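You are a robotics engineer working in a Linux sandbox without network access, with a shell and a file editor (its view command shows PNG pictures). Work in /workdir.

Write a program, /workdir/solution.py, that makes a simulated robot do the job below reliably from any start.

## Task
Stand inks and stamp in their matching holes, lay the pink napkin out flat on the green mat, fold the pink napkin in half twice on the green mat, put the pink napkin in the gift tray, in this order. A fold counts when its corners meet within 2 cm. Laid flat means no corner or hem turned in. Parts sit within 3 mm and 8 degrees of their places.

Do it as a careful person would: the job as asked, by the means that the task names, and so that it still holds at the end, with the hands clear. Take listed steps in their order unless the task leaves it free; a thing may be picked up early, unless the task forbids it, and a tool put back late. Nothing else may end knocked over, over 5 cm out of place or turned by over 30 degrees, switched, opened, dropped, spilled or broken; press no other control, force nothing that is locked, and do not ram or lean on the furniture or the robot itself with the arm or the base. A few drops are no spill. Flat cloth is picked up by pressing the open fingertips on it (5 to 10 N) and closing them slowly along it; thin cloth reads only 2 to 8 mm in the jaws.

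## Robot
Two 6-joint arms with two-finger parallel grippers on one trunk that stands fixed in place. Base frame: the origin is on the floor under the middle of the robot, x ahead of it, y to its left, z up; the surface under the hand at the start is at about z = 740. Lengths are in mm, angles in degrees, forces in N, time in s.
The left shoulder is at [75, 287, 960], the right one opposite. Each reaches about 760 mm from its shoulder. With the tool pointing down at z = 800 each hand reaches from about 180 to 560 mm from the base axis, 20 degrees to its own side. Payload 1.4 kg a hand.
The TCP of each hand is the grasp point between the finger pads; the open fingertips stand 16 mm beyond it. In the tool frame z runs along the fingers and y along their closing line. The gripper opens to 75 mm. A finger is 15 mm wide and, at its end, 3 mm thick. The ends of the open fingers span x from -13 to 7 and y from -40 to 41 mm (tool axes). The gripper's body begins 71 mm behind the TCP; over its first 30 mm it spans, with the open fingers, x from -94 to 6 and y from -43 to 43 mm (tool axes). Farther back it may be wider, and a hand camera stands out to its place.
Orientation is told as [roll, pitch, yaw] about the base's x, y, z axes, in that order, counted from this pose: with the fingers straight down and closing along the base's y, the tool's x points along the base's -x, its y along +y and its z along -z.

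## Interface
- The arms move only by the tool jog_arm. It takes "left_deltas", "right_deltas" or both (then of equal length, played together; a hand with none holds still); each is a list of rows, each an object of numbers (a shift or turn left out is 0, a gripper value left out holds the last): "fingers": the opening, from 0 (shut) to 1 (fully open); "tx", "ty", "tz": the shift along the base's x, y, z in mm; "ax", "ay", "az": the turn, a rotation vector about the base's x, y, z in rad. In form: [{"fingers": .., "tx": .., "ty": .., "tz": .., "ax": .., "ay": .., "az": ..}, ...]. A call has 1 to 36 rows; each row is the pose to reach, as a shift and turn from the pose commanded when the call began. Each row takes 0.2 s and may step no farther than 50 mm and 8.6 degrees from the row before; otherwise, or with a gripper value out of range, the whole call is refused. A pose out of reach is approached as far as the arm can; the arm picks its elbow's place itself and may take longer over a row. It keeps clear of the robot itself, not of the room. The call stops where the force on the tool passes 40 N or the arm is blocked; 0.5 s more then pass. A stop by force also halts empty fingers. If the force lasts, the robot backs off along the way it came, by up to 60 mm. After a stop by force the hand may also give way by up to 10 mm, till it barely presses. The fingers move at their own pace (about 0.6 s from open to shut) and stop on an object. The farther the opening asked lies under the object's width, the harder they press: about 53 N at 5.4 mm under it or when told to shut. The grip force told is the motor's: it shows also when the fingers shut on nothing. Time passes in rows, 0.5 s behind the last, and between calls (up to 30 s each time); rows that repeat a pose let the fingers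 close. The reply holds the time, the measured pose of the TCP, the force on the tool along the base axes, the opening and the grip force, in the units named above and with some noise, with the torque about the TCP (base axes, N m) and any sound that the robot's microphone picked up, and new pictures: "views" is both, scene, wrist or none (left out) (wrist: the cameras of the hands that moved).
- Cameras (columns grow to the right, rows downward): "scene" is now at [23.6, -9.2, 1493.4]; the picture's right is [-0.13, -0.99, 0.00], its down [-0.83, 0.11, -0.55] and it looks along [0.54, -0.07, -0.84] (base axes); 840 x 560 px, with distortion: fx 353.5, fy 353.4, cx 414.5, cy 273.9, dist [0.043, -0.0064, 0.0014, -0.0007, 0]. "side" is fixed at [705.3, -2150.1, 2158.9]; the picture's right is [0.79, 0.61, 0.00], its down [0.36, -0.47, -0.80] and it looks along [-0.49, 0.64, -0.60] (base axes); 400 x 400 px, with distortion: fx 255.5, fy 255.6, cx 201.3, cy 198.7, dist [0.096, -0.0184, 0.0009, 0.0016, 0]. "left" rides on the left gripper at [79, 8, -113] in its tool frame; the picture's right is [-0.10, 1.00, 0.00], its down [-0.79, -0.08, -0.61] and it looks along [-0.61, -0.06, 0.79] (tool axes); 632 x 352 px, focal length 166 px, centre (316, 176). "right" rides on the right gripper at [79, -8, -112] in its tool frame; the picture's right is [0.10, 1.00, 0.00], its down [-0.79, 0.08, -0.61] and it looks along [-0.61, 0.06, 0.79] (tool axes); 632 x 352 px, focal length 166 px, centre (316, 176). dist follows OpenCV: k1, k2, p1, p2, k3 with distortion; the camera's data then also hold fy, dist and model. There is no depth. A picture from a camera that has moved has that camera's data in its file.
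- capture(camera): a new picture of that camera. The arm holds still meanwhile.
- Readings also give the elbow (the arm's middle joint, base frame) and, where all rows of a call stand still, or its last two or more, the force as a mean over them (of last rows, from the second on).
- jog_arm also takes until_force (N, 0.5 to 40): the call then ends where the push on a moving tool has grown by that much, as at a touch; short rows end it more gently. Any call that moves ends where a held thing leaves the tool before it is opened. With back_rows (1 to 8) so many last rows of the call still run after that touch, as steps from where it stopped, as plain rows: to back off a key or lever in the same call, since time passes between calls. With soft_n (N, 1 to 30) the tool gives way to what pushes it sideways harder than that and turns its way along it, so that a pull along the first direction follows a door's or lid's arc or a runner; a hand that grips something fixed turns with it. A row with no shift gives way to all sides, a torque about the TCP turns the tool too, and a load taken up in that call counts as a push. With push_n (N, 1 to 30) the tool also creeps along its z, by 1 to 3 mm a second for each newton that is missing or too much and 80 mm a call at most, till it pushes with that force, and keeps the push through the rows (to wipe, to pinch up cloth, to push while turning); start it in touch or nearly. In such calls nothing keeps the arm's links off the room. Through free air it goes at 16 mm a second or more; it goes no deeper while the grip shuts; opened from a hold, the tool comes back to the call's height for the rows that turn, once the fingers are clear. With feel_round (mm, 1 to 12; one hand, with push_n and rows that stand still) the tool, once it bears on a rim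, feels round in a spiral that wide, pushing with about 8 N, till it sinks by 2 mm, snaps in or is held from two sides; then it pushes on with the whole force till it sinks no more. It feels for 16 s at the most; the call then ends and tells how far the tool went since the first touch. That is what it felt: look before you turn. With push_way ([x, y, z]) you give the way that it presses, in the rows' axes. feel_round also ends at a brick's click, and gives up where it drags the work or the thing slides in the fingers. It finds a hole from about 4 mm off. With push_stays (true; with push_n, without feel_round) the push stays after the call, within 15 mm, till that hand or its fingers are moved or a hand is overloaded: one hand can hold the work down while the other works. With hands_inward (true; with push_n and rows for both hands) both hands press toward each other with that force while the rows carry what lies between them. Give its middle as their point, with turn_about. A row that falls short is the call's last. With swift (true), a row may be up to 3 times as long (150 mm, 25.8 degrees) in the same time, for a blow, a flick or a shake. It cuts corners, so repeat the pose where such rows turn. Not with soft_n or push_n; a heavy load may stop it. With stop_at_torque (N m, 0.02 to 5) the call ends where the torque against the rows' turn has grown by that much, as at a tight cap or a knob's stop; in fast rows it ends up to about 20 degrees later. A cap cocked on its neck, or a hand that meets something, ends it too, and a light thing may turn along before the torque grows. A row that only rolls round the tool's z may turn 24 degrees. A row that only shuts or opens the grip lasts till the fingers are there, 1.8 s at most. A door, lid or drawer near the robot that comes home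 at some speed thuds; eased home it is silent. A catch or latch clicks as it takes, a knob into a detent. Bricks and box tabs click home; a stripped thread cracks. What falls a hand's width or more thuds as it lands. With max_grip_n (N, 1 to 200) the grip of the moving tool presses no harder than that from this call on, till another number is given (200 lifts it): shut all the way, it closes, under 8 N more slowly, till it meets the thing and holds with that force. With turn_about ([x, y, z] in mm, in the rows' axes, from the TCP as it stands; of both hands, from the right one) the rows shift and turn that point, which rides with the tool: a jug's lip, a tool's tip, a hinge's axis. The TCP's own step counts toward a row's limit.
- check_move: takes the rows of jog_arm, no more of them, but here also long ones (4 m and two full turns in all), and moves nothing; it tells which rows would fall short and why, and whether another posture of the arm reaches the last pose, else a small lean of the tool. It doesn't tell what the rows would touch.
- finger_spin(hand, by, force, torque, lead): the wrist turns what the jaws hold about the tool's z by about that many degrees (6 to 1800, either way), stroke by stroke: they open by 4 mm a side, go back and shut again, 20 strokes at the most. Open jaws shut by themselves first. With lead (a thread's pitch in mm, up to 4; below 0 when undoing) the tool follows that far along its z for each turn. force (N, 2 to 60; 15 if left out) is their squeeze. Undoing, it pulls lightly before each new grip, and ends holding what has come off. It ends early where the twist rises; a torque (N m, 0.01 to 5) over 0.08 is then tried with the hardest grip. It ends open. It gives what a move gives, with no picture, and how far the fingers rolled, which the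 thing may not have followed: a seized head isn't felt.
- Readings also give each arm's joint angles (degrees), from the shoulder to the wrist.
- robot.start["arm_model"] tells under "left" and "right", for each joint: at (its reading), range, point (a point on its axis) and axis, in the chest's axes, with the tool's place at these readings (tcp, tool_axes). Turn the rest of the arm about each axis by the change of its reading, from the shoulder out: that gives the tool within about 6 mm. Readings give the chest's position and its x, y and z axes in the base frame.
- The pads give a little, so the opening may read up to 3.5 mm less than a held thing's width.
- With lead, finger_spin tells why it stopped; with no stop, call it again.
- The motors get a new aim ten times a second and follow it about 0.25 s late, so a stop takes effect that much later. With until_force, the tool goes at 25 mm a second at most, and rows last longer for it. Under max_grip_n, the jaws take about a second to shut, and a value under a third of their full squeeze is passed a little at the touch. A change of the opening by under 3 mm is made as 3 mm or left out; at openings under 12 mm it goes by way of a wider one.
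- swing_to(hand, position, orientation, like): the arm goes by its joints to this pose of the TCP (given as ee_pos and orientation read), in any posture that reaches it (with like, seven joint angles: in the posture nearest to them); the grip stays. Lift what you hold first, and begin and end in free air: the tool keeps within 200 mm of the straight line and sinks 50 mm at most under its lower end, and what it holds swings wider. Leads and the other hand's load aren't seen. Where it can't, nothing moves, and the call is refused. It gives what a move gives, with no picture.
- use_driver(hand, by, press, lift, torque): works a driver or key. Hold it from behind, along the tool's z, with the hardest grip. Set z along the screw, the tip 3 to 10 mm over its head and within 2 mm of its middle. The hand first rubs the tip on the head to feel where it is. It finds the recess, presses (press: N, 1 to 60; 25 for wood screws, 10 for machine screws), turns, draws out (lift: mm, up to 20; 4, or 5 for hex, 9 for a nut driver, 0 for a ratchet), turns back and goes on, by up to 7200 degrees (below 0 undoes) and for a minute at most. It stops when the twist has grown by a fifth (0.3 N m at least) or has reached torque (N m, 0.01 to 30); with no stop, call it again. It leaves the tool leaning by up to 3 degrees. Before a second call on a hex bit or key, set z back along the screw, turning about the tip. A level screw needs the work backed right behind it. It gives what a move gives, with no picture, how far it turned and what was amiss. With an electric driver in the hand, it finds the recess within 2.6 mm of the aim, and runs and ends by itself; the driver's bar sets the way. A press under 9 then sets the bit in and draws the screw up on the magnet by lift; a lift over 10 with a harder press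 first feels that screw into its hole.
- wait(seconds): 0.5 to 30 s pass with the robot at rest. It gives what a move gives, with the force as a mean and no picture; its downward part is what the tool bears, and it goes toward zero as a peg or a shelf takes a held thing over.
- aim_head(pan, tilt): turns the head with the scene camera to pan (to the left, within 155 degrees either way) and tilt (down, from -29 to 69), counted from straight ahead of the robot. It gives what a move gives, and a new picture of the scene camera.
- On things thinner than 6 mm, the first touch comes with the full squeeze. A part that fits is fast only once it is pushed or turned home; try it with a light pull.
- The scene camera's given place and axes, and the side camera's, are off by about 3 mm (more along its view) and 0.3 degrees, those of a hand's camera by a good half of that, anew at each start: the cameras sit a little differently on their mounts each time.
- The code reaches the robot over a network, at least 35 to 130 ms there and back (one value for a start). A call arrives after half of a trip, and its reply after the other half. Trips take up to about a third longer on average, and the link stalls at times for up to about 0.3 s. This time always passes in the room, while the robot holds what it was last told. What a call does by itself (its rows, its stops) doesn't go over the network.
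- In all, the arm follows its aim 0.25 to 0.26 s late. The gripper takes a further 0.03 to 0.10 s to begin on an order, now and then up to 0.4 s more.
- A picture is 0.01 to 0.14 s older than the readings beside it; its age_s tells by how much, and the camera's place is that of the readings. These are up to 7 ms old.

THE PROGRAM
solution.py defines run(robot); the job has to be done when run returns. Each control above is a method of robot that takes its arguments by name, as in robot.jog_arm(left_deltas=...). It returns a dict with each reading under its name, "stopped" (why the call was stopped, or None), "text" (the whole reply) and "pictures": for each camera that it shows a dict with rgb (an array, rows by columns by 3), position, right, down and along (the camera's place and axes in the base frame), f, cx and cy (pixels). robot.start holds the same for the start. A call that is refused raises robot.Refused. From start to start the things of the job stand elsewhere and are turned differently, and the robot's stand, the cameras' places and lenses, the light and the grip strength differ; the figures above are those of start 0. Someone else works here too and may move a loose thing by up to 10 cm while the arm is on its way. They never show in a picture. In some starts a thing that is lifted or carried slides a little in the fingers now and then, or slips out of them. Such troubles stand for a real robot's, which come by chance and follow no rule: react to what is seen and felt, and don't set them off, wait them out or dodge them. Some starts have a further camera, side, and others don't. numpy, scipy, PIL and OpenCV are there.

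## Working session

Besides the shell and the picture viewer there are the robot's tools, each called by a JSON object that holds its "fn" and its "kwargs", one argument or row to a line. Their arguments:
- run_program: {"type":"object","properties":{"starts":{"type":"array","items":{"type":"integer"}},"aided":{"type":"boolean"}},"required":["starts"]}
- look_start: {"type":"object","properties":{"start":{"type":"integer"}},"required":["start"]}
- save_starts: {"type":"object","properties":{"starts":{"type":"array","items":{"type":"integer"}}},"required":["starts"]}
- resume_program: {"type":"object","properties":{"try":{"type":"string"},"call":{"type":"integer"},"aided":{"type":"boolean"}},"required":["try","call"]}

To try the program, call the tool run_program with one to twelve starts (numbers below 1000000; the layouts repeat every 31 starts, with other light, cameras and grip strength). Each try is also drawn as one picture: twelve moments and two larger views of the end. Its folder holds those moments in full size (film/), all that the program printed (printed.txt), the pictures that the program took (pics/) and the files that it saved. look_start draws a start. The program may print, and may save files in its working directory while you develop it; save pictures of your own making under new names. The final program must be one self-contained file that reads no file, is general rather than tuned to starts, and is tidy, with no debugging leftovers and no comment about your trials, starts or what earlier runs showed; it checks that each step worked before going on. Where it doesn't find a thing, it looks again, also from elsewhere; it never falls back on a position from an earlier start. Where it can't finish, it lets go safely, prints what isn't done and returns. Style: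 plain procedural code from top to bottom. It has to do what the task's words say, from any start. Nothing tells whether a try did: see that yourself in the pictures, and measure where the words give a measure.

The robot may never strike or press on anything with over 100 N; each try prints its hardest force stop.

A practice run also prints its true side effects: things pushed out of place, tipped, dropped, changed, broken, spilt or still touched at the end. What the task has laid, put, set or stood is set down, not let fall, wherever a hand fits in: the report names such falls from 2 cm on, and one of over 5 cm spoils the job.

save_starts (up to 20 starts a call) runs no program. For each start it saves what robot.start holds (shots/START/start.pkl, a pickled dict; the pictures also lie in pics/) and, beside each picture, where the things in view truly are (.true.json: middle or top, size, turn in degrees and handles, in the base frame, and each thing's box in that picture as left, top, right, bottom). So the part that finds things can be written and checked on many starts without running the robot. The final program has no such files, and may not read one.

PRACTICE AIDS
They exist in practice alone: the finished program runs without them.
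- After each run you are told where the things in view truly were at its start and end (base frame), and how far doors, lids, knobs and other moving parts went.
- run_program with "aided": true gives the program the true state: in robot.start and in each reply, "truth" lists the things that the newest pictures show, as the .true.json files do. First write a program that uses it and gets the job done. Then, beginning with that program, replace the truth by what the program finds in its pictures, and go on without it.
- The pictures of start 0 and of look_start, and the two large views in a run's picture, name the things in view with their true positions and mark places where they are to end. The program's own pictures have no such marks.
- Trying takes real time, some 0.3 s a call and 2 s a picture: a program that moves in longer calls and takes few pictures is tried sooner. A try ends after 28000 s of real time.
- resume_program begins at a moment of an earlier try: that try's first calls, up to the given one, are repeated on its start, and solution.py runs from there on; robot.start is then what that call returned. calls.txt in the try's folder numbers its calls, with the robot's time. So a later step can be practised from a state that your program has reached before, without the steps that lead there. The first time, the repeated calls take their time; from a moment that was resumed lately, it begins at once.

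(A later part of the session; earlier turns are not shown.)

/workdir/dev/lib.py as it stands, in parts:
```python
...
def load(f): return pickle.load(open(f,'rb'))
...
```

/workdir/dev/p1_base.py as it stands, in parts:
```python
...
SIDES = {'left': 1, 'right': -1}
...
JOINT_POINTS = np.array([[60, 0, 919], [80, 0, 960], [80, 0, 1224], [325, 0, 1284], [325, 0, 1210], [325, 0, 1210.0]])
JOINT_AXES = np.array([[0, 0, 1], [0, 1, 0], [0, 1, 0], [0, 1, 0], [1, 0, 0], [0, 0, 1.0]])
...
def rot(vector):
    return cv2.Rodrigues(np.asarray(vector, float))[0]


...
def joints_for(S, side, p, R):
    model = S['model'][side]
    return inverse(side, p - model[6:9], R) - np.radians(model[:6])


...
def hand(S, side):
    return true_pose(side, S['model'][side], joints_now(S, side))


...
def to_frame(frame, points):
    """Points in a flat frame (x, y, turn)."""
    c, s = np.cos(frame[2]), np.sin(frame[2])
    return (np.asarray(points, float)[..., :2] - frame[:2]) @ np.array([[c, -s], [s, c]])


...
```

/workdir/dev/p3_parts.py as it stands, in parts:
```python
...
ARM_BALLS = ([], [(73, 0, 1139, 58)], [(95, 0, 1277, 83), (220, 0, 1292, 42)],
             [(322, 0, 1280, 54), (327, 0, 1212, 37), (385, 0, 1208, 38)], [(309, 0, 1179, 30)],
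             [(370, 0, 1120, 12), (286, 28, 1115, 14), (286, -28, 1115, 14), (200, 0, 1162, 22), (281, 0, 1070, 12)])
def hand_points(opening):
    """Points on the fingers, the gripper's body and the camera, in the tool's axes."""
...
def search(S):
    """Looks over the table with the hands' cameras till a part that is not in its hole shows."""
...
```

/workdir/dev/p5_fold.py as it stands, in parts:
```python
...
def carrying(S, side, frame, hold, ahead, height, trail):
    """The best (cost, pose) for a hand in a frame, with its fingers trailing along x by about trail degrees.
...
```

```bash
cd /workdir/runs; for s in 091_start*; do echo $s $(grep -c 'laid' $s/printed.txt) $(grep -c ' touched' $s/printed.txt); done; for s in 11 18 19; do d=091_start$s; [ -d $d ] && grep -A4 ' touched' $d/printed.txt | head -6 | cut -c1-230; done
```

```text
091_start1 2 1
091_start11 1 1
091_start12 2 1
091_start13 2 1
091_start14 2 1
091_start19 2 1
091_start2 3 1
091_start31 2 1
091_start38 2 1
091_start4 2 1
091_start8 1 1
091_start9 1 1
[750 1237s r1479] touched [[179, 179, 180, 171], [152, -152, -161, 148]] [ 1  1 -1  1] [2.1, 2.1] [[-6, -1, -9], [-7, -1, -8]]
NOTE 752 ["right hand out of reach, approached as far as the arm can: row 8 (row 8: the arm would meet the robot's body; short by 13.0 mm and 2.0 degrees)"]
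NOTE 755 ["right hand out of reach, approached as far as the arm can: row 1 (row 1: the arm would meet the robot's body; short by 12.0 mm and 1.0 degrees)"]
[761 1250s r1512] fold1 open 0.51 top 755.0 [[570, 75, 750], [371, -164, 741], [362, -166, 741], [567, 70, 743]] 
[761 1250s r1512] JUDGE fold1 [311 312   9   9 318 305] rect [160 322] area 223 sides [321 158 317 155] [[158, 175, 170, 159], [161, -150, -157, 155]] [ 8 -1 -1  1]
[483 781s r960] touched [[127, 138, 188, 139], [157, 150, -152, -122]] [1 9 8 1] [1.7, 2.2] [[-4, -2, -7], [-1, 0, -3]]
[485 784s r971] laid [[119, 131, 141, 105], [149, 152, -161, -119]] [ 0  9 13  1] [1.7, 2.2] [[-6, 0, -6], [-3, 0, 0]]
[493 799s r984] fold1 open 0.5 top 760.0 [[535, 70, 742], [546, 63, 750], [324, -158, 754], [329, -103, 743]] 
[493 799s r984] JUDGE fold1 [ 15  56 313 269 310 273] rect [159 321] area 221 sides [320 152 314 155] [[119, 131, 141, 105], [149, 152, -161, -119]] [ 0  8 12  1]
[493 799s r984] checkpoint fold1_493
```

```bash
cd /workdir/runs; for s in 8 9; do d=091_start$s; grep -B4 -A5 ' touched' $d/printed.txt | head -10 | cut -c1-260; echo; done; grep ' fold ' 091_start11/printed.txt | cut -c1-250; grep -l "would meet the robot's body" 090_start*/printed.txt | wc -l;  grep -h "would meet" 090_start*/printed.txt 091_start*/printed.txt | cut -c1-150 | head -30
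```

```text
[488 786s r984] centred right 159.4 158.8
[499 808s r1018] pinch 44 7 [('l', [488, 166, -89, 1]), ('r', [490, -109, 91, 1])] [[[0, -3], [0, 7]], [[2, -1], [2, 0]]] [2.0, 1.9]
[499 808s r1018] pinched [[141, 138, -139, -127], [150, -155, -154, 149]] [ 8 13 13 14] [2.0, 1.9] [[2, -1, 0], [0, -1, -3]]
[502 816s r1038] hanging [[276, 296, 250, 253], [156, -145, -145, 142]] [32 29 24 28] [2.0, 1.9] [[3, -2, 3], [1, 3, -2]]
[503 818s r1043] touched [[183, 194, 152, 174], [145, -158, -148, 145]] [ 6 10 -1  1] [2.0, 1.9] [[-6, -2, -8], [-1, 0, 2]]
NOTE 505 ["right hand out of reach, approached as far as the arm can: row 9 (row 9: the arm would meet the robot's body; short by 17.0 mm and 2.0 degrees)"]
[512 831s r1069] fold1 open 0.5 top 758.0 [[611, 65, 753], [416, -172, 758], [410, -176, 741], [611, 64, 743]] 
[512 831s r1069] JUDGE fold1 [306 313  18  10 314 306] rect [160 321] area 222 sides [314 157 318 157] [[148, 167, 165, 148], [158, -148, -155, 158]] [11 16 -1  1]
[512 831s r1069] checkpoint fold1_512
[542 904s r1229] TRIAL {'v': 3, 'n': 0, 'along': 19.5, 'insets': (32, 24), 'opening': 56, 'speed': 5, 'F': None, 'leans': [40, 16], 'y': 0, 'lean': 16, 'F0': 10, 'to': 15, 'op0': 72, 'a': [[155.4, -151.5, -158.4, 154.6], [-75.7, -77.0, -75.0, -76.3], [11.0, 16

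stopped: stopped in row 7 (right hand): the held thing left the tool; the commanded pose is now the measured one
[600 1014s r1289] pinch 44 7 [('l', [427, 122, -90, 1]), ('r', [428, -149, 90, 1])] [[[-3, -8], [2, 0]], [[3, 1], [2, 2]]] [1.8, 2.1]
[600 1014s r1289] pinched [[134, -138, -141, 138], [-160, -157, 155, 145]] [11  1  1 15] [1.8, 2.1] [[0, 0, -2], [0, 0, -1]]
[603 1022s r1304] hanging [[311, 301, 302, 335], [-161, -158, 150, 141]] [26 19 10 24] [1.8, 2.2] [[0, 2, -7], [-1, 0, -4]]
[604 1024s r1309] touched [[193, 177, 186, 191], [-163, -163, 148, 140]] [ 9  1  1 10] [1.8, 2.2] [[-8, 2, -11], [-5, 2, -6]]
NOTE 606 ["right hand out of reach, approached as far as the arm can: row 8 (row 8: the arm would meet the robot's body; short by 5.0 mm and 1.0 degrees)"]
NOTE 609 ["right hand out of reach, approached as far as the arm can: row 1 (row 1: the arm would meet the robot's body; short by 8.0 mm and 1.0 degrees)"]
[615 1038s r1334] fold1 open 0.51 top 760.0 [[356, -169, 755], [356, -170, 744], [565, 66, 743], [558, 60, 760]] 
[615 1038s r1334] JUDGE fold1 [ 11  19 315 305 314 306] rect [159 318] area 222 sides [316 152 318 160] [[164, 165, 157, 156], [-160, -161, 154, 145]] [13  2  1 18]
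[615 1038s r1334] checkpoint fold1_615

[729 1192s r1418] fold 12 [427.7  39.6  -1.2] [350.  63. -43.] {'left': [137.0, -90.0, 1.0], 'right': [-137.0, 90.0, 1.0]} (300, 167, 36)
7
NOTE 785 ['left hand out of reach, approached as far as the arm can: row 1 (row 1: the arm would meet the other arm; short by 8.0 mm and 2.0 degrees)'
NOTE 787 ['left hand out of reach, approached as far as the arm can: row 2 (row 2: the arm would meet the other arm; short by 7.0 mm and 0.0 degrees)'
NOTE 294 ["left hand out of reach, approached as far as the arm can: row 2 (row 2: the arm would meet the robot's body; short by 9.0 mm and 1.0 degree
NOTE 581 ['left hand out of reach, approached as far as the arm can: row 2 (row 2: the arm would meet the other arm; short by 39.0 mm and 0.0 degrees)
NOTE 583 ['left hand out of reach, approached as far as the arm can: row 3 (row 3: the arm would meet the other arm; short by 40.0 mm and 3.0 degrees)
NOTE 360 ['right hand out of reach, approached as far as the arm can: row 4 (row 4: the arm would meet the other arm; short by 12.0 mm and 2.0 degrees
NOTE 362 ['right hand out of reach, approached as far as the arm can: row 1 (row 1: the arm would meet the other arm; short by 31.0 mm and 6.0 degrees
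NOTE 364 ['left hand out of reach, approached as far as the arm can: row 2 (row 2: the arm would meet the other arm; short by 20.0 mm and 2.0 degrees)
NOTE 619 ['left hand out of reach, approached as far as the arm can: row 2 (row 2: the arm would meet the other arm; short by 27.0 mm and 0.0 degrees)
NOTE 621 ['left hand out of reach, approached as far as the arm can: row 2 (row 2: the arm would meet the other arm; short by 14.0 mm and 0.0 degrees)
NOTE 470 ["right hand out of reach, approached as far as the arm can: row 8 (row 8: the arm would meet the robot's body; short by 6.0 mm and 1.0 degre
NOTE 473 ["right hand out of reach, approached as far as the arm can: row 1 (row 1: the arm would meet the robot's body; short by 10.0 mm and 1.0 degr
NOTE 646 ['right hand out of reach, approached as far as the arm can: row 4 (row 4: the arm would meet the other arm; short by 32.0 mm and 6.0 degrees
NOTE 648 ['right hand out of reach, approached as far as the arm can: row 1 (row 1: the arm would meet the other arm; short by 30.0 mm and 6.0 degrees
NOTE 650 ['left hand out of reach, approached as far as the arm can: row 2 (row 2: the arm would meet the other arm; short by 31.0 mm and 6.0 degrees)
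NOTE 800 ["left hand out of reach, approached as far as the arm can: row 3 (row 3: the arm would meet the robot's body; short by 7.0 mm and 1.0 degree
NOTE 845 ["left hand out of reach, approached as far as the arm can: row 3 (row 3: the arm would meet the robot's body; short by 9.0 mm and 1.0 degree
NOTE 902 ["left hand out of reach, approached as far as the arm can: row 3 (row 3: the arm would meet the robot's body; short by 16.0 mm and 3.0 degre
NOTE 1004 ["left hand out of reach, approached as far as the arm can: row 3 (row 3: the arm would meet the robot's body; short by 12.0 mm and 2.0 degr
NOTE 239 ["left hand out of reach, approached as far as the arm can: row 2 (row 2: the arm would meet the robot's body; short by 4.0 mm and 1.0 degree
NOTE 733 ['right hand out of reach, approached as far as the arm can: row 5 (row 5: the arm would meet the other arm; short by 22.0 mm and 4.0 degrees
NOTE 735 ['right hand out of reach, approached as far as the arm can: row 1 (row 1: the arm would meet the other arm; short by 16.0 mm and 3.0 degrees
NOTE 355 ['right hand out of reach, approached as far as the arm can: row 4 (row 4: the arm would meet the other arm; short by 4.0 mm and 1.0 degrees)
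NOTE 357 ['right hand out of reach, approached as far as the arm can: row 1 (row 1: the arm would meet the other arm; short by 35.0 mm and 7.0 degrees
NOTE 576 ['left hand out of reach, approached as far as the arm can: row 2 (row 2: the arm would meet the other arm; short by 7.0 mm and 0.0 degrees)'
NOTE 239 ["left hand out of reach, approached as far as the arm can: row 2 (row 2: the arm would meet the robot's body; short by 3.0 mm and 1.0 degree
NOTE 294 ["left hand out of reach, approached as far as the arm can: row 1 (row 1: the arm would meet the robot's body; short by 9.0 mm and 1.0 degree
NOTE 296 ["left hand out of reach, approached as far as the arm can: row 1 (row 1: the arm would meet the robot's body; short by 4.0 mm and 0.0 degree
NOTE 298 ["left hand out of reach, approached as far as the arm can: row 2 (row 2: the arm would meet the robot's body; short by 8.0 mm and 1.0 degree
NOTE 300 ["left hand out of reach, approached as far as the arm can: row 3 (row 3: the arm would meet the robot's body; short by 5.0 mm and 1.0 degree
```

```bash
cd /workdir/dev; sed -n 1,215p p3_parts.py
```

```text
# ---------------------------------------------------------------- keeping clear of things

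WALL_FROM_MAT = 545.0
TRUNK_X = 165.0
TRUNK_Z = 842.0
CAMERA = np.array([79.0, 0.0, -112.0])
# Balls that make up an arm with its joints at zero, as (x, y, z, radius), for each link from the shoulder out.
ARM_BALLS = ([], [(73, 0, 1139, 58)], [(95, 0, 1277, 83), (220, 0, 1292, 42)],
             [(322, 0, 1280, 54), (327, 0, 1212, 37), (385, 0, 1208, 38)], [(309, 0, 1179, 30)],
             [(370, 0, 1120, 12), (286, 28, 1115, 14), (286, -28, 1115, 14), (200, 0, 1162, 22), (281, 0, 1070, 12)])


def hand_points(opening):
    """Points on the fingers, the gripper's body and the camera, in the tool's axes."""
    points = [(7 - share * (20 + 0.8 * (TIP - z)), way * (opening / 2 + outer * thick), z)
              for z, thick in ((16, 3), (6, 7), (-4, 11), (-14, 15), (-26, 21), (-40, 30), (-55, 38))
              for share in (0, 0.33, 0.67, 1) for way in (-1, 1) for outer in (0, 1)]
    return np.vstack([points, grid([-94, -70, -45, -20, 6], [-43, -20, 0, 20, 43], [-71]),
                      grid([62, 85, 108], [-26, 0, 26], [-95, -140])])


def off_tray(S, points):
    """How far points are from the tray, seen from above."""
    return np.linalg.norm(np.maximum(np.abs(to_frame(S['tray'], points)) - TRAY_HALF, 0), axis=-1)


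def within_floor(S, points):
    """How far points are inside the walls round the tray's free floor, seen from above."""
    return (FLOOR_HALF - np.abs(to_frame(S['tray'], points) - FLOOR_MIDDLE)).min(-1)


def room(S, side, pose, points, spared=None):
    """How far these points of the hand, and the arm, keep from the table, wall, trunk, tray and standing things."""
    p, R = pose
    body, points = points[:, 2] < -60, points @ R.T + p
    pan, shoulder, elbow, wrist = joints_for(S, side, p, R)[:4]
    link = rot([0, 0, pan]) @ rot([0, shoulder + elbow + wrist, 0])
    motors = p + R @ [-44, 0, -166] + np.array([[105, 0, 0], [0, 0, 74], [0, 0, -50]]) @ link.T
    gaps = [points[body, 2].min() - MAT_Z,
            S['mat'][1] + WALL_FROM_MAT - max(points[:, 1].max(), motors[:, 1].max() + 45),
            np.maximum(points[:, 0] - TRUNK_X, points[:, 2] - TRUNK_Z).min(),
            (np.linalg.norm(points[:, :2] - arm_base(side), axis=1) - np.interp(points[:, 2], (920, 960), (62, 90))).min(),
            np.max([off_tray(S, points), within_floor(S, points), points[:, 2] - RIM_Z + 6], 0).min()]
    posts = [(*foot[:2], 13, foot[2] + 40) for colour, foot in S['feet'].items() if colour != spared]
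    posts += [(*foot[:2], 11.5, foot[2] + 58) for colour, foot in S['feet'].items() if colour != spared]
    for x, y, radius, top in posts + S['heap']:
        gaps.append(np.maximum(np.hypot(points[:, 0] - x, points[:, 1] - y) - radius, points[:, 2] - top).min())
    return min(gaps)


def apart(S, poses):
    """How far the arms keep from each other with the hands in these poses."""
    balls = {}
    for side, pose in poses.items():
        R, t, balls[side] = np.eye(3), np.array([0.0, 300.0 * SIDES[side], 0.0]), []
        for point, axis, angle, link in zip(JOINT_POINTS, JOINT_AXES, joints_for(S, side, *pose), ARM_BALLS):
            turn = rot(axis * angle)
            t, R = R @ (point - turn @ point) + t, R @ turn
            balls[side] += [(*(R @ ball[:3] + t), ball[3]) for ball in link]
    left, right = np.array(balls['left'])[:, None], np.array(balls['right'])
    return (np.linalg.norm((left - right)[..., :3], axis=2) - (left + right)[..., 3]).min()


def strain(S, side, pose, points):
    """The cost of a pose that is near the joints' limits or near other things."""
    spare = margin(S, side, *pose)
    if spare < 2:
        return np.inf
    gap = room(S, side, pose, points)
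    return 0.6 * max(10 - spare, 0) + max(9 - gap, 0) + 20 * max(2 - gap, 0)


def best_grasp(S, side, colour, foot, leans, grips, picking):
    """The cheapest (cost, yaw, lean, grip) for holding a part that stands at foot.  For picking it has to be in sight."""
    bearing = heading(foot[:2] - arm_base(side))
    best = (np.inf, None, None, None)
    for height, size in grips:
        points = hand_points(size + (20 if picking else 8))
        for turn, lean in grid(np.arange(-90, 91, 10), leans):
            cost = abs(turn) / 12 + abs(lean - 12) / 5 + (height - 28) / 2 + 4 * S['setbacks'][colour] * S['dice'].random()
            cost += 4 * max(-SIDES[side] * bearing - 62, 0)
            if cost < best[0]:
                R = tool(bearing + turn, lean)
                low, high = tips_at(foot + UP * height, R), tips_at(foot + UP * (height + 70), R)
                spare = min(margin(S, side, *low), margin(S, side, *high))
                if spare > 3:
                    gap = min(room(S, side, low, points, colour), room(S, side, high, points, colour))
                    cost += 0.6 * max(14 - spare, 0) + 0.8 * max(10 - gap, 0) + 5 * max(3 - gap, 0)
                    for p in (low[0], high[0])[:2 * picking]:
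                        sight = np.linspace(CAMERA, R.T @ (foot - p), 20)[:-2]
                        cost += 1.5 * np.clip(8 - room(S, side, (p, R), sight, colour), 0, 12)
                    best = min(best, (cost, bearing + turn, lean, (height, size)), key=lambda entry: entry[0])
    return best


def round_the_base(side, start, goal):
    """Poses from start to goal on a way that keeps off the arm's own base."""
    way = []
    for share in np.linspace(0, 1, 2 + int(np.linalg.norm(goal[0] - start[0]) / 80))[1:]:
        p, R = between(start, goal, share)
        outward = p[:2] - arm_base(side)
        least = min(300, np.linalg.norm(start[0][:2] - arm_base(side)) + 500 * share,
                    np.linalg.norm(goal[0][:2] - arm_base(side)) + 500 * (1 - share))
        way.append((at(arm_base(side) + unit(outward) * max(np.linalg.norm(outward), least), p[2]), R))
    return way


def travel(S, side, goal, clear=870.0, **options):
    """Takes an empty hand up, across and down to a pose, its fingertips at least this high on the way."""
    start = S['aim'][side]
    first, last = [(at(p, max(p[2], clear - TIP * R[2, 2])), R) for p, R in (start, goal)]
    way = [first] if start[0][2] < first[0][2] - 5 else []
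    if first[0][2] > last[0][2] + 120:
        first = at(0.3 * start[0] + 0.7 * goal[0], last[0][2] + 70), between(start, goal, 0.7)[1]
        way.append(first)
    return move(S, {side: way + round_the_base(side, first, last) + [goal]}, step=42, **options)


def withdraw(S, sides=tuple(SIDES)):
    """Lifts the hands straight up and parks them.  Where that way is barred, they first step ahead or outward."""
    for step in ((0, 0, 0), (38, 0, 16), (8, 38, 16), (30, 24, 16)):
        paths = {}
        for side in sides:
            p, R = S['aim'][side]
            if np.linalg.norm(p - parked(side)[0]) > 25:
                p = p + np.multiply(step, [1, SIDES[side], 1])
                paths[side] = [(p, R)] * any(step) + [(at(p, max(p[2], 880)), R), parked(side)]
        if not paths or move(S, paths, step=44, hold=1):
            break
    for side in S['astray'] & set(sides):
        start_afresh(S, side)


# ---------------------------------------------------------------- standing the inks and the stamp in their holes

def hole_place(S, colour):
    return from_frame(S['tray'], HOLES[colour], FLOOR_Z)


def look_for_tray(S):
    """Finds the tray, turning the head if need be, and gives the picture."""
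    withdraw(S)
    for pan in (None, 20, -20, 0):
        if pan is not None:
            S['robot'].aim_head(pan=pan, tilt=56)
        pic = head_picture(S)
        tray = find_tray(pic, S['mat'][:2] + [-200, 40], S['mat'][:2] + [250, 500])
        if tray is not None:
            S['tray'] = tray
            S['feet'] = {colour: hole_place(S, colour) for colour in S['placed']}
            return pic
    raise Trouble('the gift tray is not in view')


def sightings(S, pic, colour, least):
    """The places beside the tray where a picture shows this part standing, the likeliest first."""
    return [foot for score, foot in standing_parts(pic, colour, S['mat'][:2] + [-260, -620], S['mat'][:2] + [330, 300])
            if score > least and off_tray(S, foot) > 10
            and sum(np.linalg.norm(foot - wrong) < 15 for wrong in S['not found at'][colour]) < 3]


def note_parts(S, pic):
    """Notes where the picture shows those parts standing whose places are not known."""
    for colour in PARTS:
        if colour not in S['feet'] and (found := sightings(S, pic, colour, 0.15)):
            S['feet'][colour] = found[0]


def seated(S, pic, colour):
    """How well a picture fits the part standing in its hole."""
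    near = hole_place(S, colour) + grid(np.arange(-6, 7), np.arange(-6, 7), [0])
    return part_scores(pic, likeness(pic, colour), PARTS[colour], near, np.tile(UP, (len(near), 1))).max()


def survey(S):
    """Looks for the tray, the parts and the napkin's heap with the head camera, and gives the picture."""
    before = S.get('tray')
    pic = look_for_tray(S)
    keep(S, pic, 'survey')  #DEV
    if before is None or np.linalg.norm(S['tray'][:2] - before[:2]) > 35:
        S['tray home'] = S['tray']
    S['placed'] = [colour for colour in PARTS if seated(S, pic, colour) > (0.22 if colour in S['placed'] else 0.4)
                   or colour in S['placed'] and not sightings(S, pic, colour, 0.4)]
    S['feet'] = {colour: hole_place(S, colour) for colour in S['placed']}
    note_parts(S, pic)
    cells = from_frame(S['mat'], grid(np.arange(-220, 380, 30), np.arange(-560, 300, 30)), TABLE_Z + 15)
    pink = sample(cv2.blur(likeness(pic, 'pink'), (7, 7)), project(pic, cells)) > 0.6
    S['heap'] = [(x, y, 22, 795) for x, y, _ in cells[pink]]
    return pic


def search(S):
    """Looks over the table with the hands' cameras till a part that is not in its hole shows."""
    for side, ahead, aside in (('right', -60, -330), ('right', 60, -300), ('right', 0, -80), ('left', 0, 120), ('left', 0, 330)):
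        spot = at(np.maximum(S['mat'][:2] + [ahead, aside], [350, -520]), 900)
        found = reaching(S, side, spot, None, 0)
        if found and travel(S, side, tips_at(spot, tool(*found)), hold=2):
            note_parts(S, hand_picture(S, side))
        withdraw(S)
        if len(S['feet']) > len(S['placed']):
            return


def sight_part(S, side, colour, foot, reach, least):
    """Where the hand's camera sees the part standing, near a place, or None."""
    pic = hand_picture(S, side)
    keep(S, pic, colour)  #DEV
    found = standing_parts(pic, colour, foot - reach, foot + reach, foot[2])
    say('sight', colour, [(round(float(a), 2), b - foot) for a, b in found[:2]])  #DEV
    if not found or found[0][0] < least:
        return None
    return fit_part(pic, PARTS[colour], found[0][1], UP, np.eye(6)[:2])[0]
```

```bash
cd /workdir/dev; cat lib.py | head -30; cat t44.py | head -40; cat build.py
```

```text
import glob,pickle,json,sys,time
exec(''.join(open(f).read() for f in sorted(glob.glob('/workdir/dev/p[0-9]_*.py'))))
np.set_printoptions(precision=1,suppress=True,linewidth=200)
def load(f): return pickle.load(open(f,'rb'))
def montage(out,ims,cols,names=None):
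    H=max(i.shape[0] for i in ims);W=max(i.shape[1] for i in ims)
    M=np.zeros(((len(ims)+cols-1)//cols*H,cols*W,3),np.uint8)
    for k,i in enumerate(ims):
        i=np.ascontiguousarray(np.clip(i,0,255).astype(np.uint8))
        if i.ndim==2: i=np.dstack([i]*3)
        if names: cv2.putText(i,str(names[k]),(4,14),0,0.45,(255,255,0),1)
        M[k//cols*H:k//cols*H+i.shape[0],k%cols*W:k%cols*W+i.shape[1]]=i
    cv2.imwrite(out,M[:,:,::-1])
def ortho(pic,frame,u,v,z):
    U,V=np.meshgrid(u,v)
    uv=project(pic,from_frame(frame,np.stack([U,V],-1),z)).astype(np.float32)
    return cv2.remap(pic['rgb'],uv[...,0],uv[...,1],cv2.INTER_CUBIC)

def say(*a): print(*a)
def keep(S,pic,tag=''): return pic
def naplog(tag): pass
def topview(f,size=400,scale=1.6,centre=None):
    pic,T,H,W,mat=load(f);off=mat[:2]-T['green mat_top']['top'][:2]
    line=pic.get('line');c=(line.min(0)+line.max(0))/2 if centre is None and line is not None else (mat[:2] if centre is None else centre)
    u=(size/2-np.arange(size))*scale;U,V=np.meshgrid(u,u,indexing='ij')
    uv=project(pic,from_frame(np.r_[c,0],np.stack([U,V],-1),744)).astype(np.float32)
    im=cv2.remap(pic['rgb'],uv[...,0],uv[...,1],cv2.INTER_CUBIC)
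    px=lambda p:np.int32(np.round((size/2-(np.asarray(p)[...,:2]-c)/scale)[...,::-1]))
    if line is not None:
        for p in px(line[::4]): cv2.circle(im,tuple(map(int,p)),0,(0,0,255),-1)
exec(open('/workdir/dev/lib.py').read())
for st,n,m in ((0,543,572),(1,428,463),(3,438,475),(5,423,450),(7,747,787),(11,479,514),(13,399,435),(15,482,515),(16,545,577),(17,570,598)):
    d='/workdir/runs/082_start%d/'%st
    for k,(ck,num,f) in enumerate((('ck_flat%d.pkl'%n,n,plan_first_fold),('ck_fold1_%d.pkl'%m,m,plan_second_fold))):
        S=load(d+ck)[0];line=load(glob.glob(d+'p%03d_head*'%num)[0])[0]['line']
        t=time.time();c,fr,h,w,s=f(S,line);t=time.time()-t
        if fr is None: print(st,k+1,"none",(s*[1,1,57.3]).round());continue
        rolls=[[round(np.degrees(np.arcsin(to_frame(np.r_[0,0,fr[2]],carrying(S,k,fr,h[k],*top)[1][1][:2,2])[0]))) for k in SIDES] for top in w]
        print(st,S['mat'][:2].round(),k+1,round(c),(s*[1,1,57.3]).round(),(fr*[1,1,57.3]).round().astype(int).tolist(),[(int(v[1]),int(v[2])) for v in h.values()],w[0],rolls,'%.1fs'%t)
import sys,base64,zlib,pickle,glob
# build.py exp.py [checkpoint.pkl]
s=''.join(open(f).read() for f in sorted(glob.glob('/workdir/dev/p[0-9]_*.py')))
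if sys.argv[1]=='final':
    s=''.join(l for l in s.splitlines(True) if '#DEV' not in l)
else:
    s+=open('/workdir/dev/harness.py').read()+open('/workdir/dev/explib.py').read()
    if len(sys.argv)>2:
        b=open(sys.argv[2],'rb').read()
        s+='RESUME = %r\n'%base64.b64encode(zlib.compress(b)).decode()
        print('resume at call',pickle.loads(b)[1])
    if sys.argv[1]!='dev': s+=open('/workdir/dev/'+sys.argv[1]).read()
compile(s,'solution.py','exec')
open('/workdir/solution.py','w').write(s)
```

```bash
cd /workdir/runs; ls 091_start8 | head -30; grep -n "^50[3-6] \|^50[3-6]:" 091_start8/calls.txt | cut -c1-400
```

```text
calls.txt
ck_fold1_512.pkl
ck_lone_1144.pkl
ck_parts.pkl
ck_ready.pkl
film
film.png
p029_head_survey.pkl
p031_right_brown.pkl
p037_right_brown.pkl
p042_right_held.pkl
p049_head_survey.pkl
p051_left_brown.pkl
p059_left_brown.pkl
p062_left_held.pkl
p065_left_hole.pkl
p069_left_hole.pkl
p083_left_inbrown.pkl
p085_head_survey.pkl
p087_right_green.pkl
p092_right_green.pkl
p095_right_held.pkl
p1004_head_reset.pkl
p1012_head_reset.pkl
p1020_head_reset.pkl
p1028_head_reset.pkl
p102_head_survey.pkl
p1036_head_reset.pkl
p1044_head_reset.pkl
p104_left_green.pkl
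503:503 819.9 s jog_arm
504:504 820.7 s swing_to
505:505 821.5 s swing_to
506:506 822.4 s jog_arm
```

```bash
cd /workdir/dev; cat > t50.py <<'E'
exec(open('/workdir/dev/lib.py').read())
import re,ast
out=[]
for d in sorted(glob.glob('../runs/09[01]_start*')):
    L=open(d+'/printed.txt').read().split('\n');S=load(d+'/ck_parts.pkl')[0];S['tray']=np.array([2000,2000,0.]);S['feet']={}
    for i,l in enumerate(L):
        m=re.match(r'\[.*?\] fold (\d+) \[(.*?)\] \[(.*?)\] (\{.*\}) (\(.*\))',l)
        if not m: continue
        fr=np.array(m[3].split(),float)/[1,1,57.3];h=ast.literal_eval(m[4]);st=ast.literal_eval(m[5])
        j=next((k for k in range(i+1,len(L)) if 'JUDGE' in L[k]),len(L));seg=L[i:j]
        t=[k for k,x in enumerate(seg) if ' touched' in x]
        if not t: continue
        bad=[re.search(r'(left|right) hand.*?meet (the \w+).*?short by ([\d.]+)',x).groups() for x in seg[t[0]:] if 'would meet' in x]
        laid=any(' laid' in x for x in seg)
        first=st[1]==167;r=[]
        for a in (0,-26 if first else -39):
            p,R=carrying(S,'right',fr,h['right'],a,14,st[2]+4)[1];P=hand_points(10)@R.T+p
            r.append(round(np.maximum(P[:,0]-165,P[:,2]-842).min()));r.append(round(P[:,0].min()))
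        out.append((first,r,(fr*[1,1,57.3]).round().astype(int).tolist(),laid,bad[:2]))
for o in sorted(out,key=lambda o:(o[0],o[1][0])): 
    if o[4] or o[1][2]<25: print(*o)
E
python3 t50.py | cut -c1-170
```

```text
False [59, 224, 20, 185] [380, -29, -10] True [('left', 'the other', '8.0'), ('left', 'the other', '7.0')]
False [64, 229, 25, 190] [380, -23, -10] True [('left', 'the other', '39.0'), ('left', 'the other', '40.0')]
False [85, 250, 46, 211] [380, -24, 0] True [('left', 'the other', '37.0'), ('left', 'the other', '17.0')]
False [89, 254, 50, 215] [380, -21, 0] True [('left', 'the other', '27.0'), ('left', 'the other', '14.0')]
False [105, 270, 66, 231] [400, -50, 0] True [('left', 'the other', '7.0')]
True [9, 158, 12, 159] [396, 66, -43] True []
True [11, 158, 12, 165] [403, 54, -43] False [('right', 'the robot', '15.0')]
True [11, 159, 12, 166] [403, 54, -43] False [('right', 'the robot', '19.0')]
True [11, 159, 12, 166] [403, 54, -43] False []
True [11, 160, 12, 161] [399, 56, -43] True []
True [11, 158, 12, 165] [403, 54, -43] False [('right', 'the robot', '17.0')]
True [12, 155, 9, 160] [412, 51, -43] True []
True [12, 131, 12, 112] [348, 57, -43] True []
True [12, 129, 12, 110] [348, 57, -43] True []
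True [12, 121, 12, 103] [348, 4, -47] True []
True [12, 121, 12, 103] [348, 4, -47] True []
True [12, 120, 12, 102] [348, 4, -47] True []
True [12, 123, 12, 105] [351, 51, -47] False [('right', 'the robot', '6.0'), ('right', 'the robot', '10.0')]
True [12, 119, 12, 101] [345, 5, -47] True []
True [12, 126, 12, 107] [345, 58, -43] True []
True [12, 127, 12, 108] [345, 58, -43] True []
True [12, 118, 12, 100] [346, 6, -47] True []
True [12, 119, 12, 101] [346, 6, -47] True []
True [12, 111, 11, 115] [329, 56, -43] True []
True [12, 131, 12, 112] [349, 62, -43] False [('right', 'the robot', '8.0'), ('right', 'the robot', '9.0')]
True [12, 131, 12, 112] [349, 62, -43] False [('right', 'the robot', '7.0'), ('right', 'the robot', '8.0')]
True [12, 127, 12, 108] [346, 55, -43] True []
True [12, 132, 12, 113] [350, 63, -43] False [('right', 'the robot', '13.0'), ('right', 'the robot', '12.0')]
True [12, 155, 9, 160] [412, 51, -43] True []
True [12, 128, 12, 109] [347, 57, -43] True []
True [12, 124, 12, 106] [351, 51, -47] True []
True [12, 118, 12, 101] [345, 6, -47] True []
True [12, 127, 12, 108] [345, 58, -43] True []
True [12, 119, 12, 102] [346, 4, -47] True []
True [12, 130, 12, 111] [348, 62, -43] False [('right', 'the robot', '5.0'), ('right', 'the robot', '8.0')]
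True [15, 180, 15, 161] [436, 10, -43] True []
True [15, 180, 15, 161] [436, 10, -43] True []
True [17, 182, 15, 163] [436, 10, -43] True []
```

```bash
cd /workdir/dev; cat > t51.py <<'E'
exec(open('/workdir/dev/lib.py').read())
import re,ast
def balls(S,side,pose):
    R,t,B=np.eye(3),np.array([0,300.*SIDES[side],0]),[]
    for point,axis,angle,link in zip(JOINT_POINTS,JOINT_AXES,joints_for(S,side,*pose),ARM_BALLS):
        turn=rot(axis*angle);t,R=R@(point-turn@point)+t,R@turn;B+=[(*(R@b[:3]+t),b[3]) for b in link]
    return np.array(B)
out=[]
for d in sorted(glob.glob('../runs/09[01]_start*')):
    L=open(d+'/printed.txt').read().split('\n');S=load(d+'/ck_parts.pkl')[0];S['tray']=np.array([2000,2000,0.]);S['feet']={}
    for i,l in enumerate(L):
        m=re.match(r'\[.*?\] fold (\d+) \[(.*?)\] \[(.*?)\] (\{.*\}) (\(.*\))',l)
        if not m: continue
        fr=np.array(m[3].split(),float)/[1,1,57.3];h=ast.literal_eval(m[4]);st=ast.literal_eval(m[5])
        j=next((k for k in range(i+1,len(L)) if 'JUDGE' in L[k]),len(L));seg=L[i:j]
        t=[k for k,x in enumerate(seg) if ' touched' in x]
        if not t or st[1]!=167: continue
        bad=[re.search(r'(left|right) hand.*?meet (the \w+).*?short by ([\d.]+)',x).groups()[2] for x in seg[t[0]:] if 'would meet' in x]
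        pose=carrying(S,'right',fr,h['right'],0,14,40)[1];p,R=pose;B=balls(S,'right',pose);P=hand_points(10)@R.T+p
        roll=np.degrees(np.arcsin(to_frame(np.r_[0,0,fr[2]],R[:2,2])[0]))
        k=np.maximum(B[:,0]-165,B[:,2]-842)-B[:,3];q=P[np.maximum(P[:,0]-165,P[:,2]-842).argmin()]
        out.append((d[8:11]+d[17:],(fr*[1,1,57.3]).round().astype(int).tolist(),int(h['right'][2]),round(roll),k.argmin(),B[k.argmin()].round().astype(int).tolist(),round(k.min()),q.round().astype(int).tolist(),bad[:2]))
for o in sorted(out,key=lambda o:o[6]): print(*o)
E
python3 t51.py | cut -c1-170
```

```text
0908 [403, 54, -43] 1 32 10 [179, -57, 864, 22] 0 [176, -72, 835] ['15.0']
0908 [403, 54, -43] 1 32 10 [180, -56, 864, 22] 0 [176, -72, 835] ['19.0']
0908 [403, 54, -43] 1 32 10 [180, -56, 864, 22] 0 [176, -72, 835] []
0918 [403, 54, -43] 1 32 10 [179, -57, 864, 22] 0 [176, -72, 835] ['17.0']
09113 [399, 56, -43] 1 28 10 [196, -58, 872, 22] 9 [176, -74, 840] []
09012 [412, 51, -43] 1 40 10 [203, -60, 863, 22] 16 [177, -69, 823] []
09112 [412, 51, -43] 1 40 10 [203, -60, 864, 22] 16 [177, -69, 823] []
0909 [349, 62, -43] 1 16 10 [161, -69, 881, 22] 17 [140, -81, 854] ['8.0', '9.0']
0909 [349, 62, -43] 1 16 10 [161, -69, 881, 22] 17 [140, -81, 854] ['7.0', '8.0']
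0919 [348, 62, -43] 1 16 10 [162, -69, 881, 22] 17 [140, -81, 854] ['5.0', '8.0']
09012 [396, 66, -43] 1 28 10 [205, -60, 879, 22] 18 [174, -64, 840] []
09019 [351, 51, -47] 1 16 10 [151, -64, 882, 22] 18 [132, -78, 854] ['6.0', '10.0']
09111 [350, 63, -43] 1 16 10 [156, -66, 882, 22] 18 [141, -80, 854] ['13.0', '12.0']
09119 [351, 51, -47] 1 16 10 [152, -63, 882, 22] 18 [133, -77, 854] []
09018 [348, 4, -47] 1 16 10 [158, -117, 885, 22] 21 [130, -124, 854] []
09018 [348, 4, -47] 1 16 10 [158, -117, 885, 22] 21 [130, -124, 854] []
09018 [348, 4, -47] 1 16 10 [157, -118, 885, 22] 21 [129, -125, 854] []
09038 [345, 58, -43] 1 16 10 [169, -83, 885, 22] 21 [136, -86, 854] []
09038 [345, 58, -43] 1 16 10 [170, -82, 885, 22] 21 [137, -85, 854] []
0911 [346, 55, -43] 1 16 10 [170, -79, 885, 22] 21 [137, -88, 854] []
09138 [345, 58, -43] 1 16 10 [169, -81, 886, 22] 22 [137, -85, 854] []
09031 [436, 10, -43] 1 40 10 [210, -90, 856, 22] 23 [180, -90, 857] []
0904 [346, 6, -47] 1 16 10 [160, -120, 887, 22] 23 [127, -123, 854] []
0904 [346, 6, -47] 1 16 10 [161, -119, 887, 22] 23 [128, -122, 854] []
09131 [436, 10, -43] 1 40 10 [210, -89, 856, 22] 23 [180, -90, 857] []
0914 [346, 4, -47] 1 16 10 [160, -119, 887, 22] 23 [128, -124, 854] []
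09048 [329, 56, -43] 1 16 8 [203, -19, 834, 14] 24 [121, -87, 854] []
0902 [345, 5, -47] 1 16 10 [163, -123, 889, 22] 25 [128, -122, 854] []
09031 [436, 10, -43] 1 40 10 [212, -88, 856, 22] 25 [182, -88, 857] []
0912 [345, 6, -47] 1 16 10 [163, -123, 889, 22] 25 [127, -122, 854] []
09014 [348, 57, -43] 1 16 10 [181, -83, 892, 22] 28 [140, -85, 854] []
09014 [348, 57, -43] 1 16 10 [180, -85, 892, 22] 28 [139, -87, 854] []
09114 [347, 57, -43] 1 16 10 [180, -85, 892, 22] 28 [138, -87, 854] []
```

```bash
cd /workdir/dev; sed -n 215,481p p3_parts.py
```

```text
def take_part(S, side, colour, yaw, lean, hold):
    """Grips a standing part.  Gives its foot and axis in the tool's axes, or None if it is not in the hand."""
    foot, R, (height, size) = S['feet'][colour], tool(yaw, lean), hold
    if not travel(S, side, tips_at(foot + UP * 85, R), hold=1, fingers={side: size + 20}):
        return None
    seen = sight_part(S, side, colour, foot, 40, 0.24)
    if seen is None or np.linalg.norm(seen - foot) > 20:
        S['not found at'][colour].append(foot)
        return None
    move(S, {side: tips_at(seen + UP * 66, R)}, step=20, hold=1)
    settle(S, [side], 3, 2)
    if not move(S, {side: tips_at(seen + UP * height, R)}, step=15, hold=1):
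        return None
    settle(S, [side], 2, 3)
    seen = sight_part(S, side, colour, seen, 9, 0.13)
    if seen is None:
        return None
    move(S, {side: tips_at(seen + UP * height, R)}, hold=1)
    settle(S, [side], 1.5, 3)
    grip(S, {side: [size + 10, size + 3, 0, 0, 0]}, rows=5)
    say('gripped', width(S, side), miss(S, side))  #DEV
    if not size - 7 < width(S, side) < size + 7:
        grip(S, {side: size + 20})
        return None
    pic = hand_picture(S, side)
    keep(S, pic, 'held')  #DEV
    exact = place_by_mat(pic, S['mat'], False) if off_rim(S['mat'], seen) < 0 else None
    p, R = hand(S, side)
    if exact:
        back = camera_axes(pic) @ camera_axes(exact).T
        p, R = exact['position'] + back.T @ (p - pic['position']), back.T @ R
    seen = at(p + TIP * R[:, 2], MAT_Z if exact else foot[2])
    seen = fit_part(exact or pic, PARTS[colour], seen, UP, np.eye(6)[:2])[0]
    say('held', exact is not None, 'err', truth_error(S, colour, seen), R.T @ (seen - p - TIP * R[:, 2]))  #DEV
    return {'foot': R.T @ (seen - p), 'axis': R.T @ UP, 'width': width(S, side), 'lean': lean, 'from': (seen, yaw)}


def holding(held, foot, yaw):
    """The hand's pose that has the held part upright with its foot at a point."""
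    R = tool(yaw, held['lean'])
    R = rot(np.cross(R @ held['axis'], UP)) @ R
    return foot - R @ held['foot'], R


def still_held(S, side, held):
    return width(S, side) > held['width'] - 8


def carry_part(S, side, colour, held, foot, yaw):
    """Carries the held part to a point, as low as the things on the way allow.  False if it did not get there."""
    start, goal = S['aim'][side], holding(held, foot, yaw)
    ring = np.c_[circle((0, 0), PARTS[colour]['radius'], 8), np.zeros(8)]
    points = np.vstack([hand_points(held['width']), held['foot'] + ring @ start[1]])
    low = (start[0] + start[1] @ held['foot'])[2]
    for z in (758, 785, 820):
        way = [(start[0] + UP * (max(z, foot[2], low) - low), start[1])]
        way += round_the_base(side, way[0], (goal[0] + UP * max(z - foot[2], 0), goal[1]))
        poses = [between(a, b, share) for a, b in zip(way, way[1:]) for share in np.linspace(0.1, 1, 10)]
        if all(room(S, side, pose, points, colour) > 12 for pose in poses[:-1]):
            break
    say('carry at', z)  #DEV
    return (move(S, {side: way[0]}, step=18) and move(S, {side: way[1:] + [goal]}, step=28, hold=1)
            and still_held(S, side, held))


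def let_go(S, side, opening):
    """Opens the fingers a little and lifts them off what they held."""
    grip(S, {side: opening}, rows=4)
    p, R = hand(S, side)
    S['aim'][side] = p, R
    move(S, {side: (p + UP * 50, R)}, step=14)


def set_down(S, side, colour, held, foot, yaw):
    """Stands the held part at a point or, if the way there is barred, where it was taken from."""
    for foot, yaw in ((foot, yaw), held['from'], held['from']):
        if not still_held(S, side, held) or carry_part(S, side, colour, held, foot + UP * 12, yaw):
            break
    if still_held(S, side, held):
        p, R = S['aim'][side]
        move(S, {side: (p - UP * ((p + R @ held['foot'] - foot)[2] + 5), R)}, step=6, hold=2)
        say('set down', miss(S, side))  #DEV
    let_go(S, side, held['width'] + 22)


def elbow_room(S, colour, spots):
    """How far spots on the table are from the tray, the napkin and the other parts."""
    others = [foot[:2] for name, foot in S['feet'].items() if name != colour] + [post[:2] for post in S['heap']]
    return np.min([off_tray(S, spots)] + [np.linalg.norm(spots[:, :2] - other, axis=1) for other in others], 0)


def hand_over(S, colour, lean, hold):
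    """Stands the part on a free spot of the mat where the left hand can take it with this lean, or else nearer to there."""
    foot = S['feet'][colour]
    spots = from_frame(S['mat'], grid(np.arange(-150, 100, 25), np.arange(-175, 176, 25)), MAT_Z)
    far = np.max([np.linalg.norm(spots[:, :2] - arm_base(side), axis=1) for side in SIDES], 0)
    costs = np.maximum(far, 420) + 4 * np.maximum(90 - elbow_room(S, None, spots), 0) + np.maximum(310 - spots[:, 0], 0)
    options = []
    for spot in spots[np.argsort(costs)[:6]]:
        options.append((best_grasp(S, 'left', colour, spot, [lean], [hold], True)[0] + 0.5 * len(options), spot))
    spot = min(options, key=lambda option: option[0])[1]
    options = [(*best_grasp(S, side, colour, foot, np.arange(-36, 62, 6), PARTS[colour]['grips'], True), side) for side in SIDES]
    cost, yaw, lean, hold, side = min(options, key=lambda option: option[0])
    say('hand over', side, colour, spot, cost, yaw, lean, hold)  #DEV
    held = cost < np.inf and take_part(S, side, colour, yaw, lean, hold)
    if not held:
        return False
    spots = spot + grid(np.arange(-150, 51, 25), np.arange(-350, 1, 25), [0])
    spots = spots[(elbow_room(S, colour, spots) > 50) & (np.abs(off_rim(S['mat'], spots)) > 20) & (spots[:, 0] > TRUNK_X + 75)]
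    for spot in sorted(spots, key=lambda other: np.linalg.norm(other - spot)):
        cost, yaw = best_grasp(S, side, colour, spot, [lean], [hold], False)[:2]
        if cost < 30:
            set_down(S, side, colour, held, at(spot, MAT_Z if off_rim(S['mat'], spot) < 0 else TABLE_Z), yaw)
            return True
    set_down(S, side, colour, held, *held['from'])
    return False


def astride(colour, foot, axis, way, lean):
    """The pose for gripping a lying part, facing its top (way 1) or its foot (-1)."""
    R = tool(heading(way * axis), lean)
    return tips_at(foot + PARTS[colour]['lying grip'][0] * axis + 5 * R[:, 2], R)


def stand_up(S, colour, foot, axis):
    """Grips a part that lies on its side and turns it upright; where no hand can, one turns it round on the table."""
    size, options = PARTS[colour]['lying grip'][1], []
    points, clear = hand_points(size + 22), dict(S, feet={name: spot for name, spot in S['feet'].items() if name != colour})
    for side, (way, lean, tilt) in itertools.product(SIDES, ((1, -40, 90), (-1, 42, -90), *grid([-1, 1], [-15, 5, 25], [0]))):
        p, R = astride(colour, foot, axis, way, lean)
        cost = max(strain(clear, side, (p + UP * z, R), points) for z in (0, 60)) + 40 * (tilt == 0)
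        middle = at(foot + 28 * axis, TABLE_Z + 1)
        for spot, turn in itertools.product(middle + grid([0, -40, 40], [0, -40, 40], [0]), range(-90, 91, 30)):
            yaw = heading(spot[:2] - arm_base(side)) + turn
            about = rot([0, 0, np.radians(yaw)]) @ rot([0, -np.radians(tilt), 0]) @ rot([0, 0, -np.radians(heading(way * axis))])
            end = spot + (tilt == 0) * (PARTS[colour]['radius'] * UP - 28 * about @ axis)
            if cost < np.inf and elbow_room(clear, colour, spot[None])[0] > 35 and spot[0] > TRUNK_X + 60 and (tilt or abs(turn) == 90):
                goal = end + about @ (p - foot), about @ R
                extra = max(strain(clear, side, (goal[0] + UP * z, goal[1]), points) for z in (0, 60))
                options.append((cost + extra + np.linalg.norm(spot - middle) / 10 + 5 * S['dice'].random(), side, way, lean, end, about))
    cost, side, way, lean, end, about = min(options, key=lambda option: option[0], default=[np.inf] * 6)
    say('stand up', colour, foot, round(heading(axis)), cost, side, way, lean, end)  #DEV
    p, R = astride(colour, foot, axis, way, lean) if cost < 200 else (None, None)
    if p is None or not travel(S, side, (p + UP * 60, R), hold=2, fingers={side: size + 22}):
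        return
    pic = hand_picture(S, side)
    keep(S, pic, 'lying')  #DEV
    seen = lying_part(pic, colour, foot + 28 * axis, 1.0)
    if seen is None or seen[1] @ axis < 0.9:
        return
    p, R = astride(colour, *seen, way, lean)
    move(S, {side: (p + UP * 30, R)}, step=20, hold=1)
    settle(S, [side], 2, 3)
    move(S, {side: (p, R)}, step=10, hold=1)
    settle(S, [side], 2, 2)
    grip(S, {side: [size + 12, size + 4, 0, 0, 0]}, rows=5)
    say('gripped lying', width(S, side), miss(S, side))  #DEV
    if abs(width(S, side) - size) < 7:
        p, R = hand(S, side)
        about = about @ rot([0, 0, np.radians(heading(axis) - heading(seen[1]))])
        start, goal = (p + UP * 60, R), (end + about @ (p - seen[0]), about @ R)
        angles = np.linspace(joints_for(S, side, *start), joints_for(S, side, goal[0] + UP * 60, goal[1]), 6)
        if move(S, {side: [true_pose(side, S['model'][side], q) for q in angles]}, step=20, turn=5, hold=1) and move(S, {side: (goal[0] + UP * 12, goal[1])}, step=12, hold=1):
            settle(S, [side], 2, 2)
        p, R = S['aim'][side]
        move(S, {side: (at(p, goal[0][2] - 4), R)}, step=6, hold=2)
    let_go(S, side, size + 24)


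def sight_hole(S, colour):
    """The hole's mouth as the left hand's camera sees it, or None."""
    pic = hand_picture(S, 'left')
    keep(S, pic, 'hole')  #DEV
    seen = place_by_tray(pic, S['tray'], S['placed'])
    if seen is None:
        return None
    mouth = from_frame(S['tray'], HOLES[colour], STRIP_Z)
    return pic['position'] + camera_axes(pic) @ camera_axes(seen).T @ (mouth - seen['position'])


def insert_part(S, colour, held, yaw):
    """Dips the tilted part's near edge into the hole, draws it against the wall, rights it and pushes it home."""
    radius = PARTS[colour]['radius']
    ahead, left = at(toward(yaw), 0), at(toward(yaw + 90), 0)

    def tilted(mouth, off, z, tilt):
        p, R = holding(held, mouth, yaw)
        edge, turn = mouth - radius * ahead, rot(-np.radians(tilt) * left)
        return edge + turn @ (p - edge) + off * ahead + z * UP, turn @ R

    def foot():
        p, R = hand(S, 'left')
        return p + R @ held['foot']

    for pull in (1.5, 2.5, 3.5):
        mouth = sight_hole(S, colour)
        if mouth is None:
            return False
        move(S, {'left': tilted(mouth, 5, 8, 12)}, step=10, turn=4, hold=1)
        settle(S, ['left'], 2, 2)
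        mouth = sight_hole(S, colour)
        if mouth is None:
            return False
        move(S, {'left': tilted(mouth, 5, 4, 12)}, hold=1)
        settle(S, ['left'], 1.5, 3)
        fr = np.r_[mouth[:2], np.radians(yaw)]  #DEV
        say('above', to_frame(fr, foot()), (foot() - mouth)[2].round(1), 'true', truth_hole(colour))  #DEV
        move(S, {'left': tilted(mouth, 3, -2, 12)}, step=4, hold=1)
        for count, (z, tilt) in enumerate(((-4, 12), (-8, 12), (-11, 10), (-14, 8), (-17, 5), (-20, 3))):
            if foot()[2] > mouth[2] - 12:
                move(S, {'left': tilted(mouth, -3 - pull * min(count, 4), z, tilt)}, step=4, turn=0.8, hold=1)
                say((z, tilt), to_frame(fr, foot()), (foot() - mouth)[2].round(1), S['reply']['left_force'])  #DEV
        for row in ((-3, -21, 3), (-1, -27, 0)):
            move(S, {'left': tilted(mouth, *row)}, step=4, turn=0.8, hold=1)
            say(row, to_frame(fr, foot()), (foot() - mouth)[2].round(1), S['reply']['left_force'])  #DEV
        if foot()[2] < mouth[2] - 13 and still_held(S, 'left', held):
            let_go(S, 'left', held['width'] + 10)
            pic = hand_picture(S, 'left')
            keep(S, pic, 'in' + colour); say('seated', colour, seated(S, pic, colour), truth_hole(colour))  #DEV
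            return seated(S, pic, colour) > 0.05
        move(S, {'left': holding(held, mouth + UP * 15, yaw)}, step=8, hold=1)
    return False


def stand_part(S, colour):
    """Takes a part one step on: over to the left hand, or into its hole.  False after a setback."""
    hole, foot = hole_place(S, colour), S['feet'][colour]
    cost, yaw, lean, hold = best_grasp(S, 'left', colour, hole, np.arange(-6, 58, 4), PARTS[colour]['grips'], False)
    say('==', colour, hole, cost, yaw, lean, hold, foot)  #DEV
    if cost == np.inf:
        return False
    cost, pick_yaw = best_grasp(S, 'left', colour, foot, [lean], [hold], True)[:2]
    if cost > 30 + 4 * S['setbacks'][colour] or off_rim(S['mat'], foot) > -20:
        return hand_over(S, colour, lean, hold)
    held = take_part(S, 'left', colour, pick_yaw, lean, hold)
    if held is None:
        return False
    if carry_part(S, 'left', colour, held, at(hole, STRIP_Z + 20), yaw) and insert_part(S, colour, held, yaw):
        S['placed'].append(colour)
        return True
    if width(S, 'left') < held['width'] + 5:
        set_down(S, 'left', colour, held, *held['from'])
    return False


def stand_parts(S):
    """Stands each part in its hole, the hole farthest from the left arm first."""
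    S.update({'placed': [], 'setbacks': dict.fromkeys(PARTS, 0), 'not found at': {colour: [] for colour in PARTS}})
    for _ in range(45):
        pic = survey(S)
        if len(S['placed']) == len(PARTS):
            S['heap'] = []
            return
        if len(S['feet']) == len(S['placed']):
            search(S)
        todo = [colour for colour in S['feet'] if colour not in S['placed'] and S['setbacks'][colour] < 8]
        if not todo:
            break
        colour = max(todo, key=lambda name: np.linalg.norm(hole_place(S, name)[:2] - arm_base('left')) - 200 * (S['setbacks'][name] // 3))
        if fallen := S['setbacks'][colour] % 4 < 3 and lying_part(pic, colour, S['feet'][colour], 1.12):
            stand_up(S, colour, *fallen)
        if fallen or not stand_part(S, colour):
            S['setbacks'][colour] += 1
            say('SETBACK', colour)  #DEV
    raise Trouble('not in their holes: ' + ', '.join(colour for colour in PARTS if colour not in S['placed']))
```

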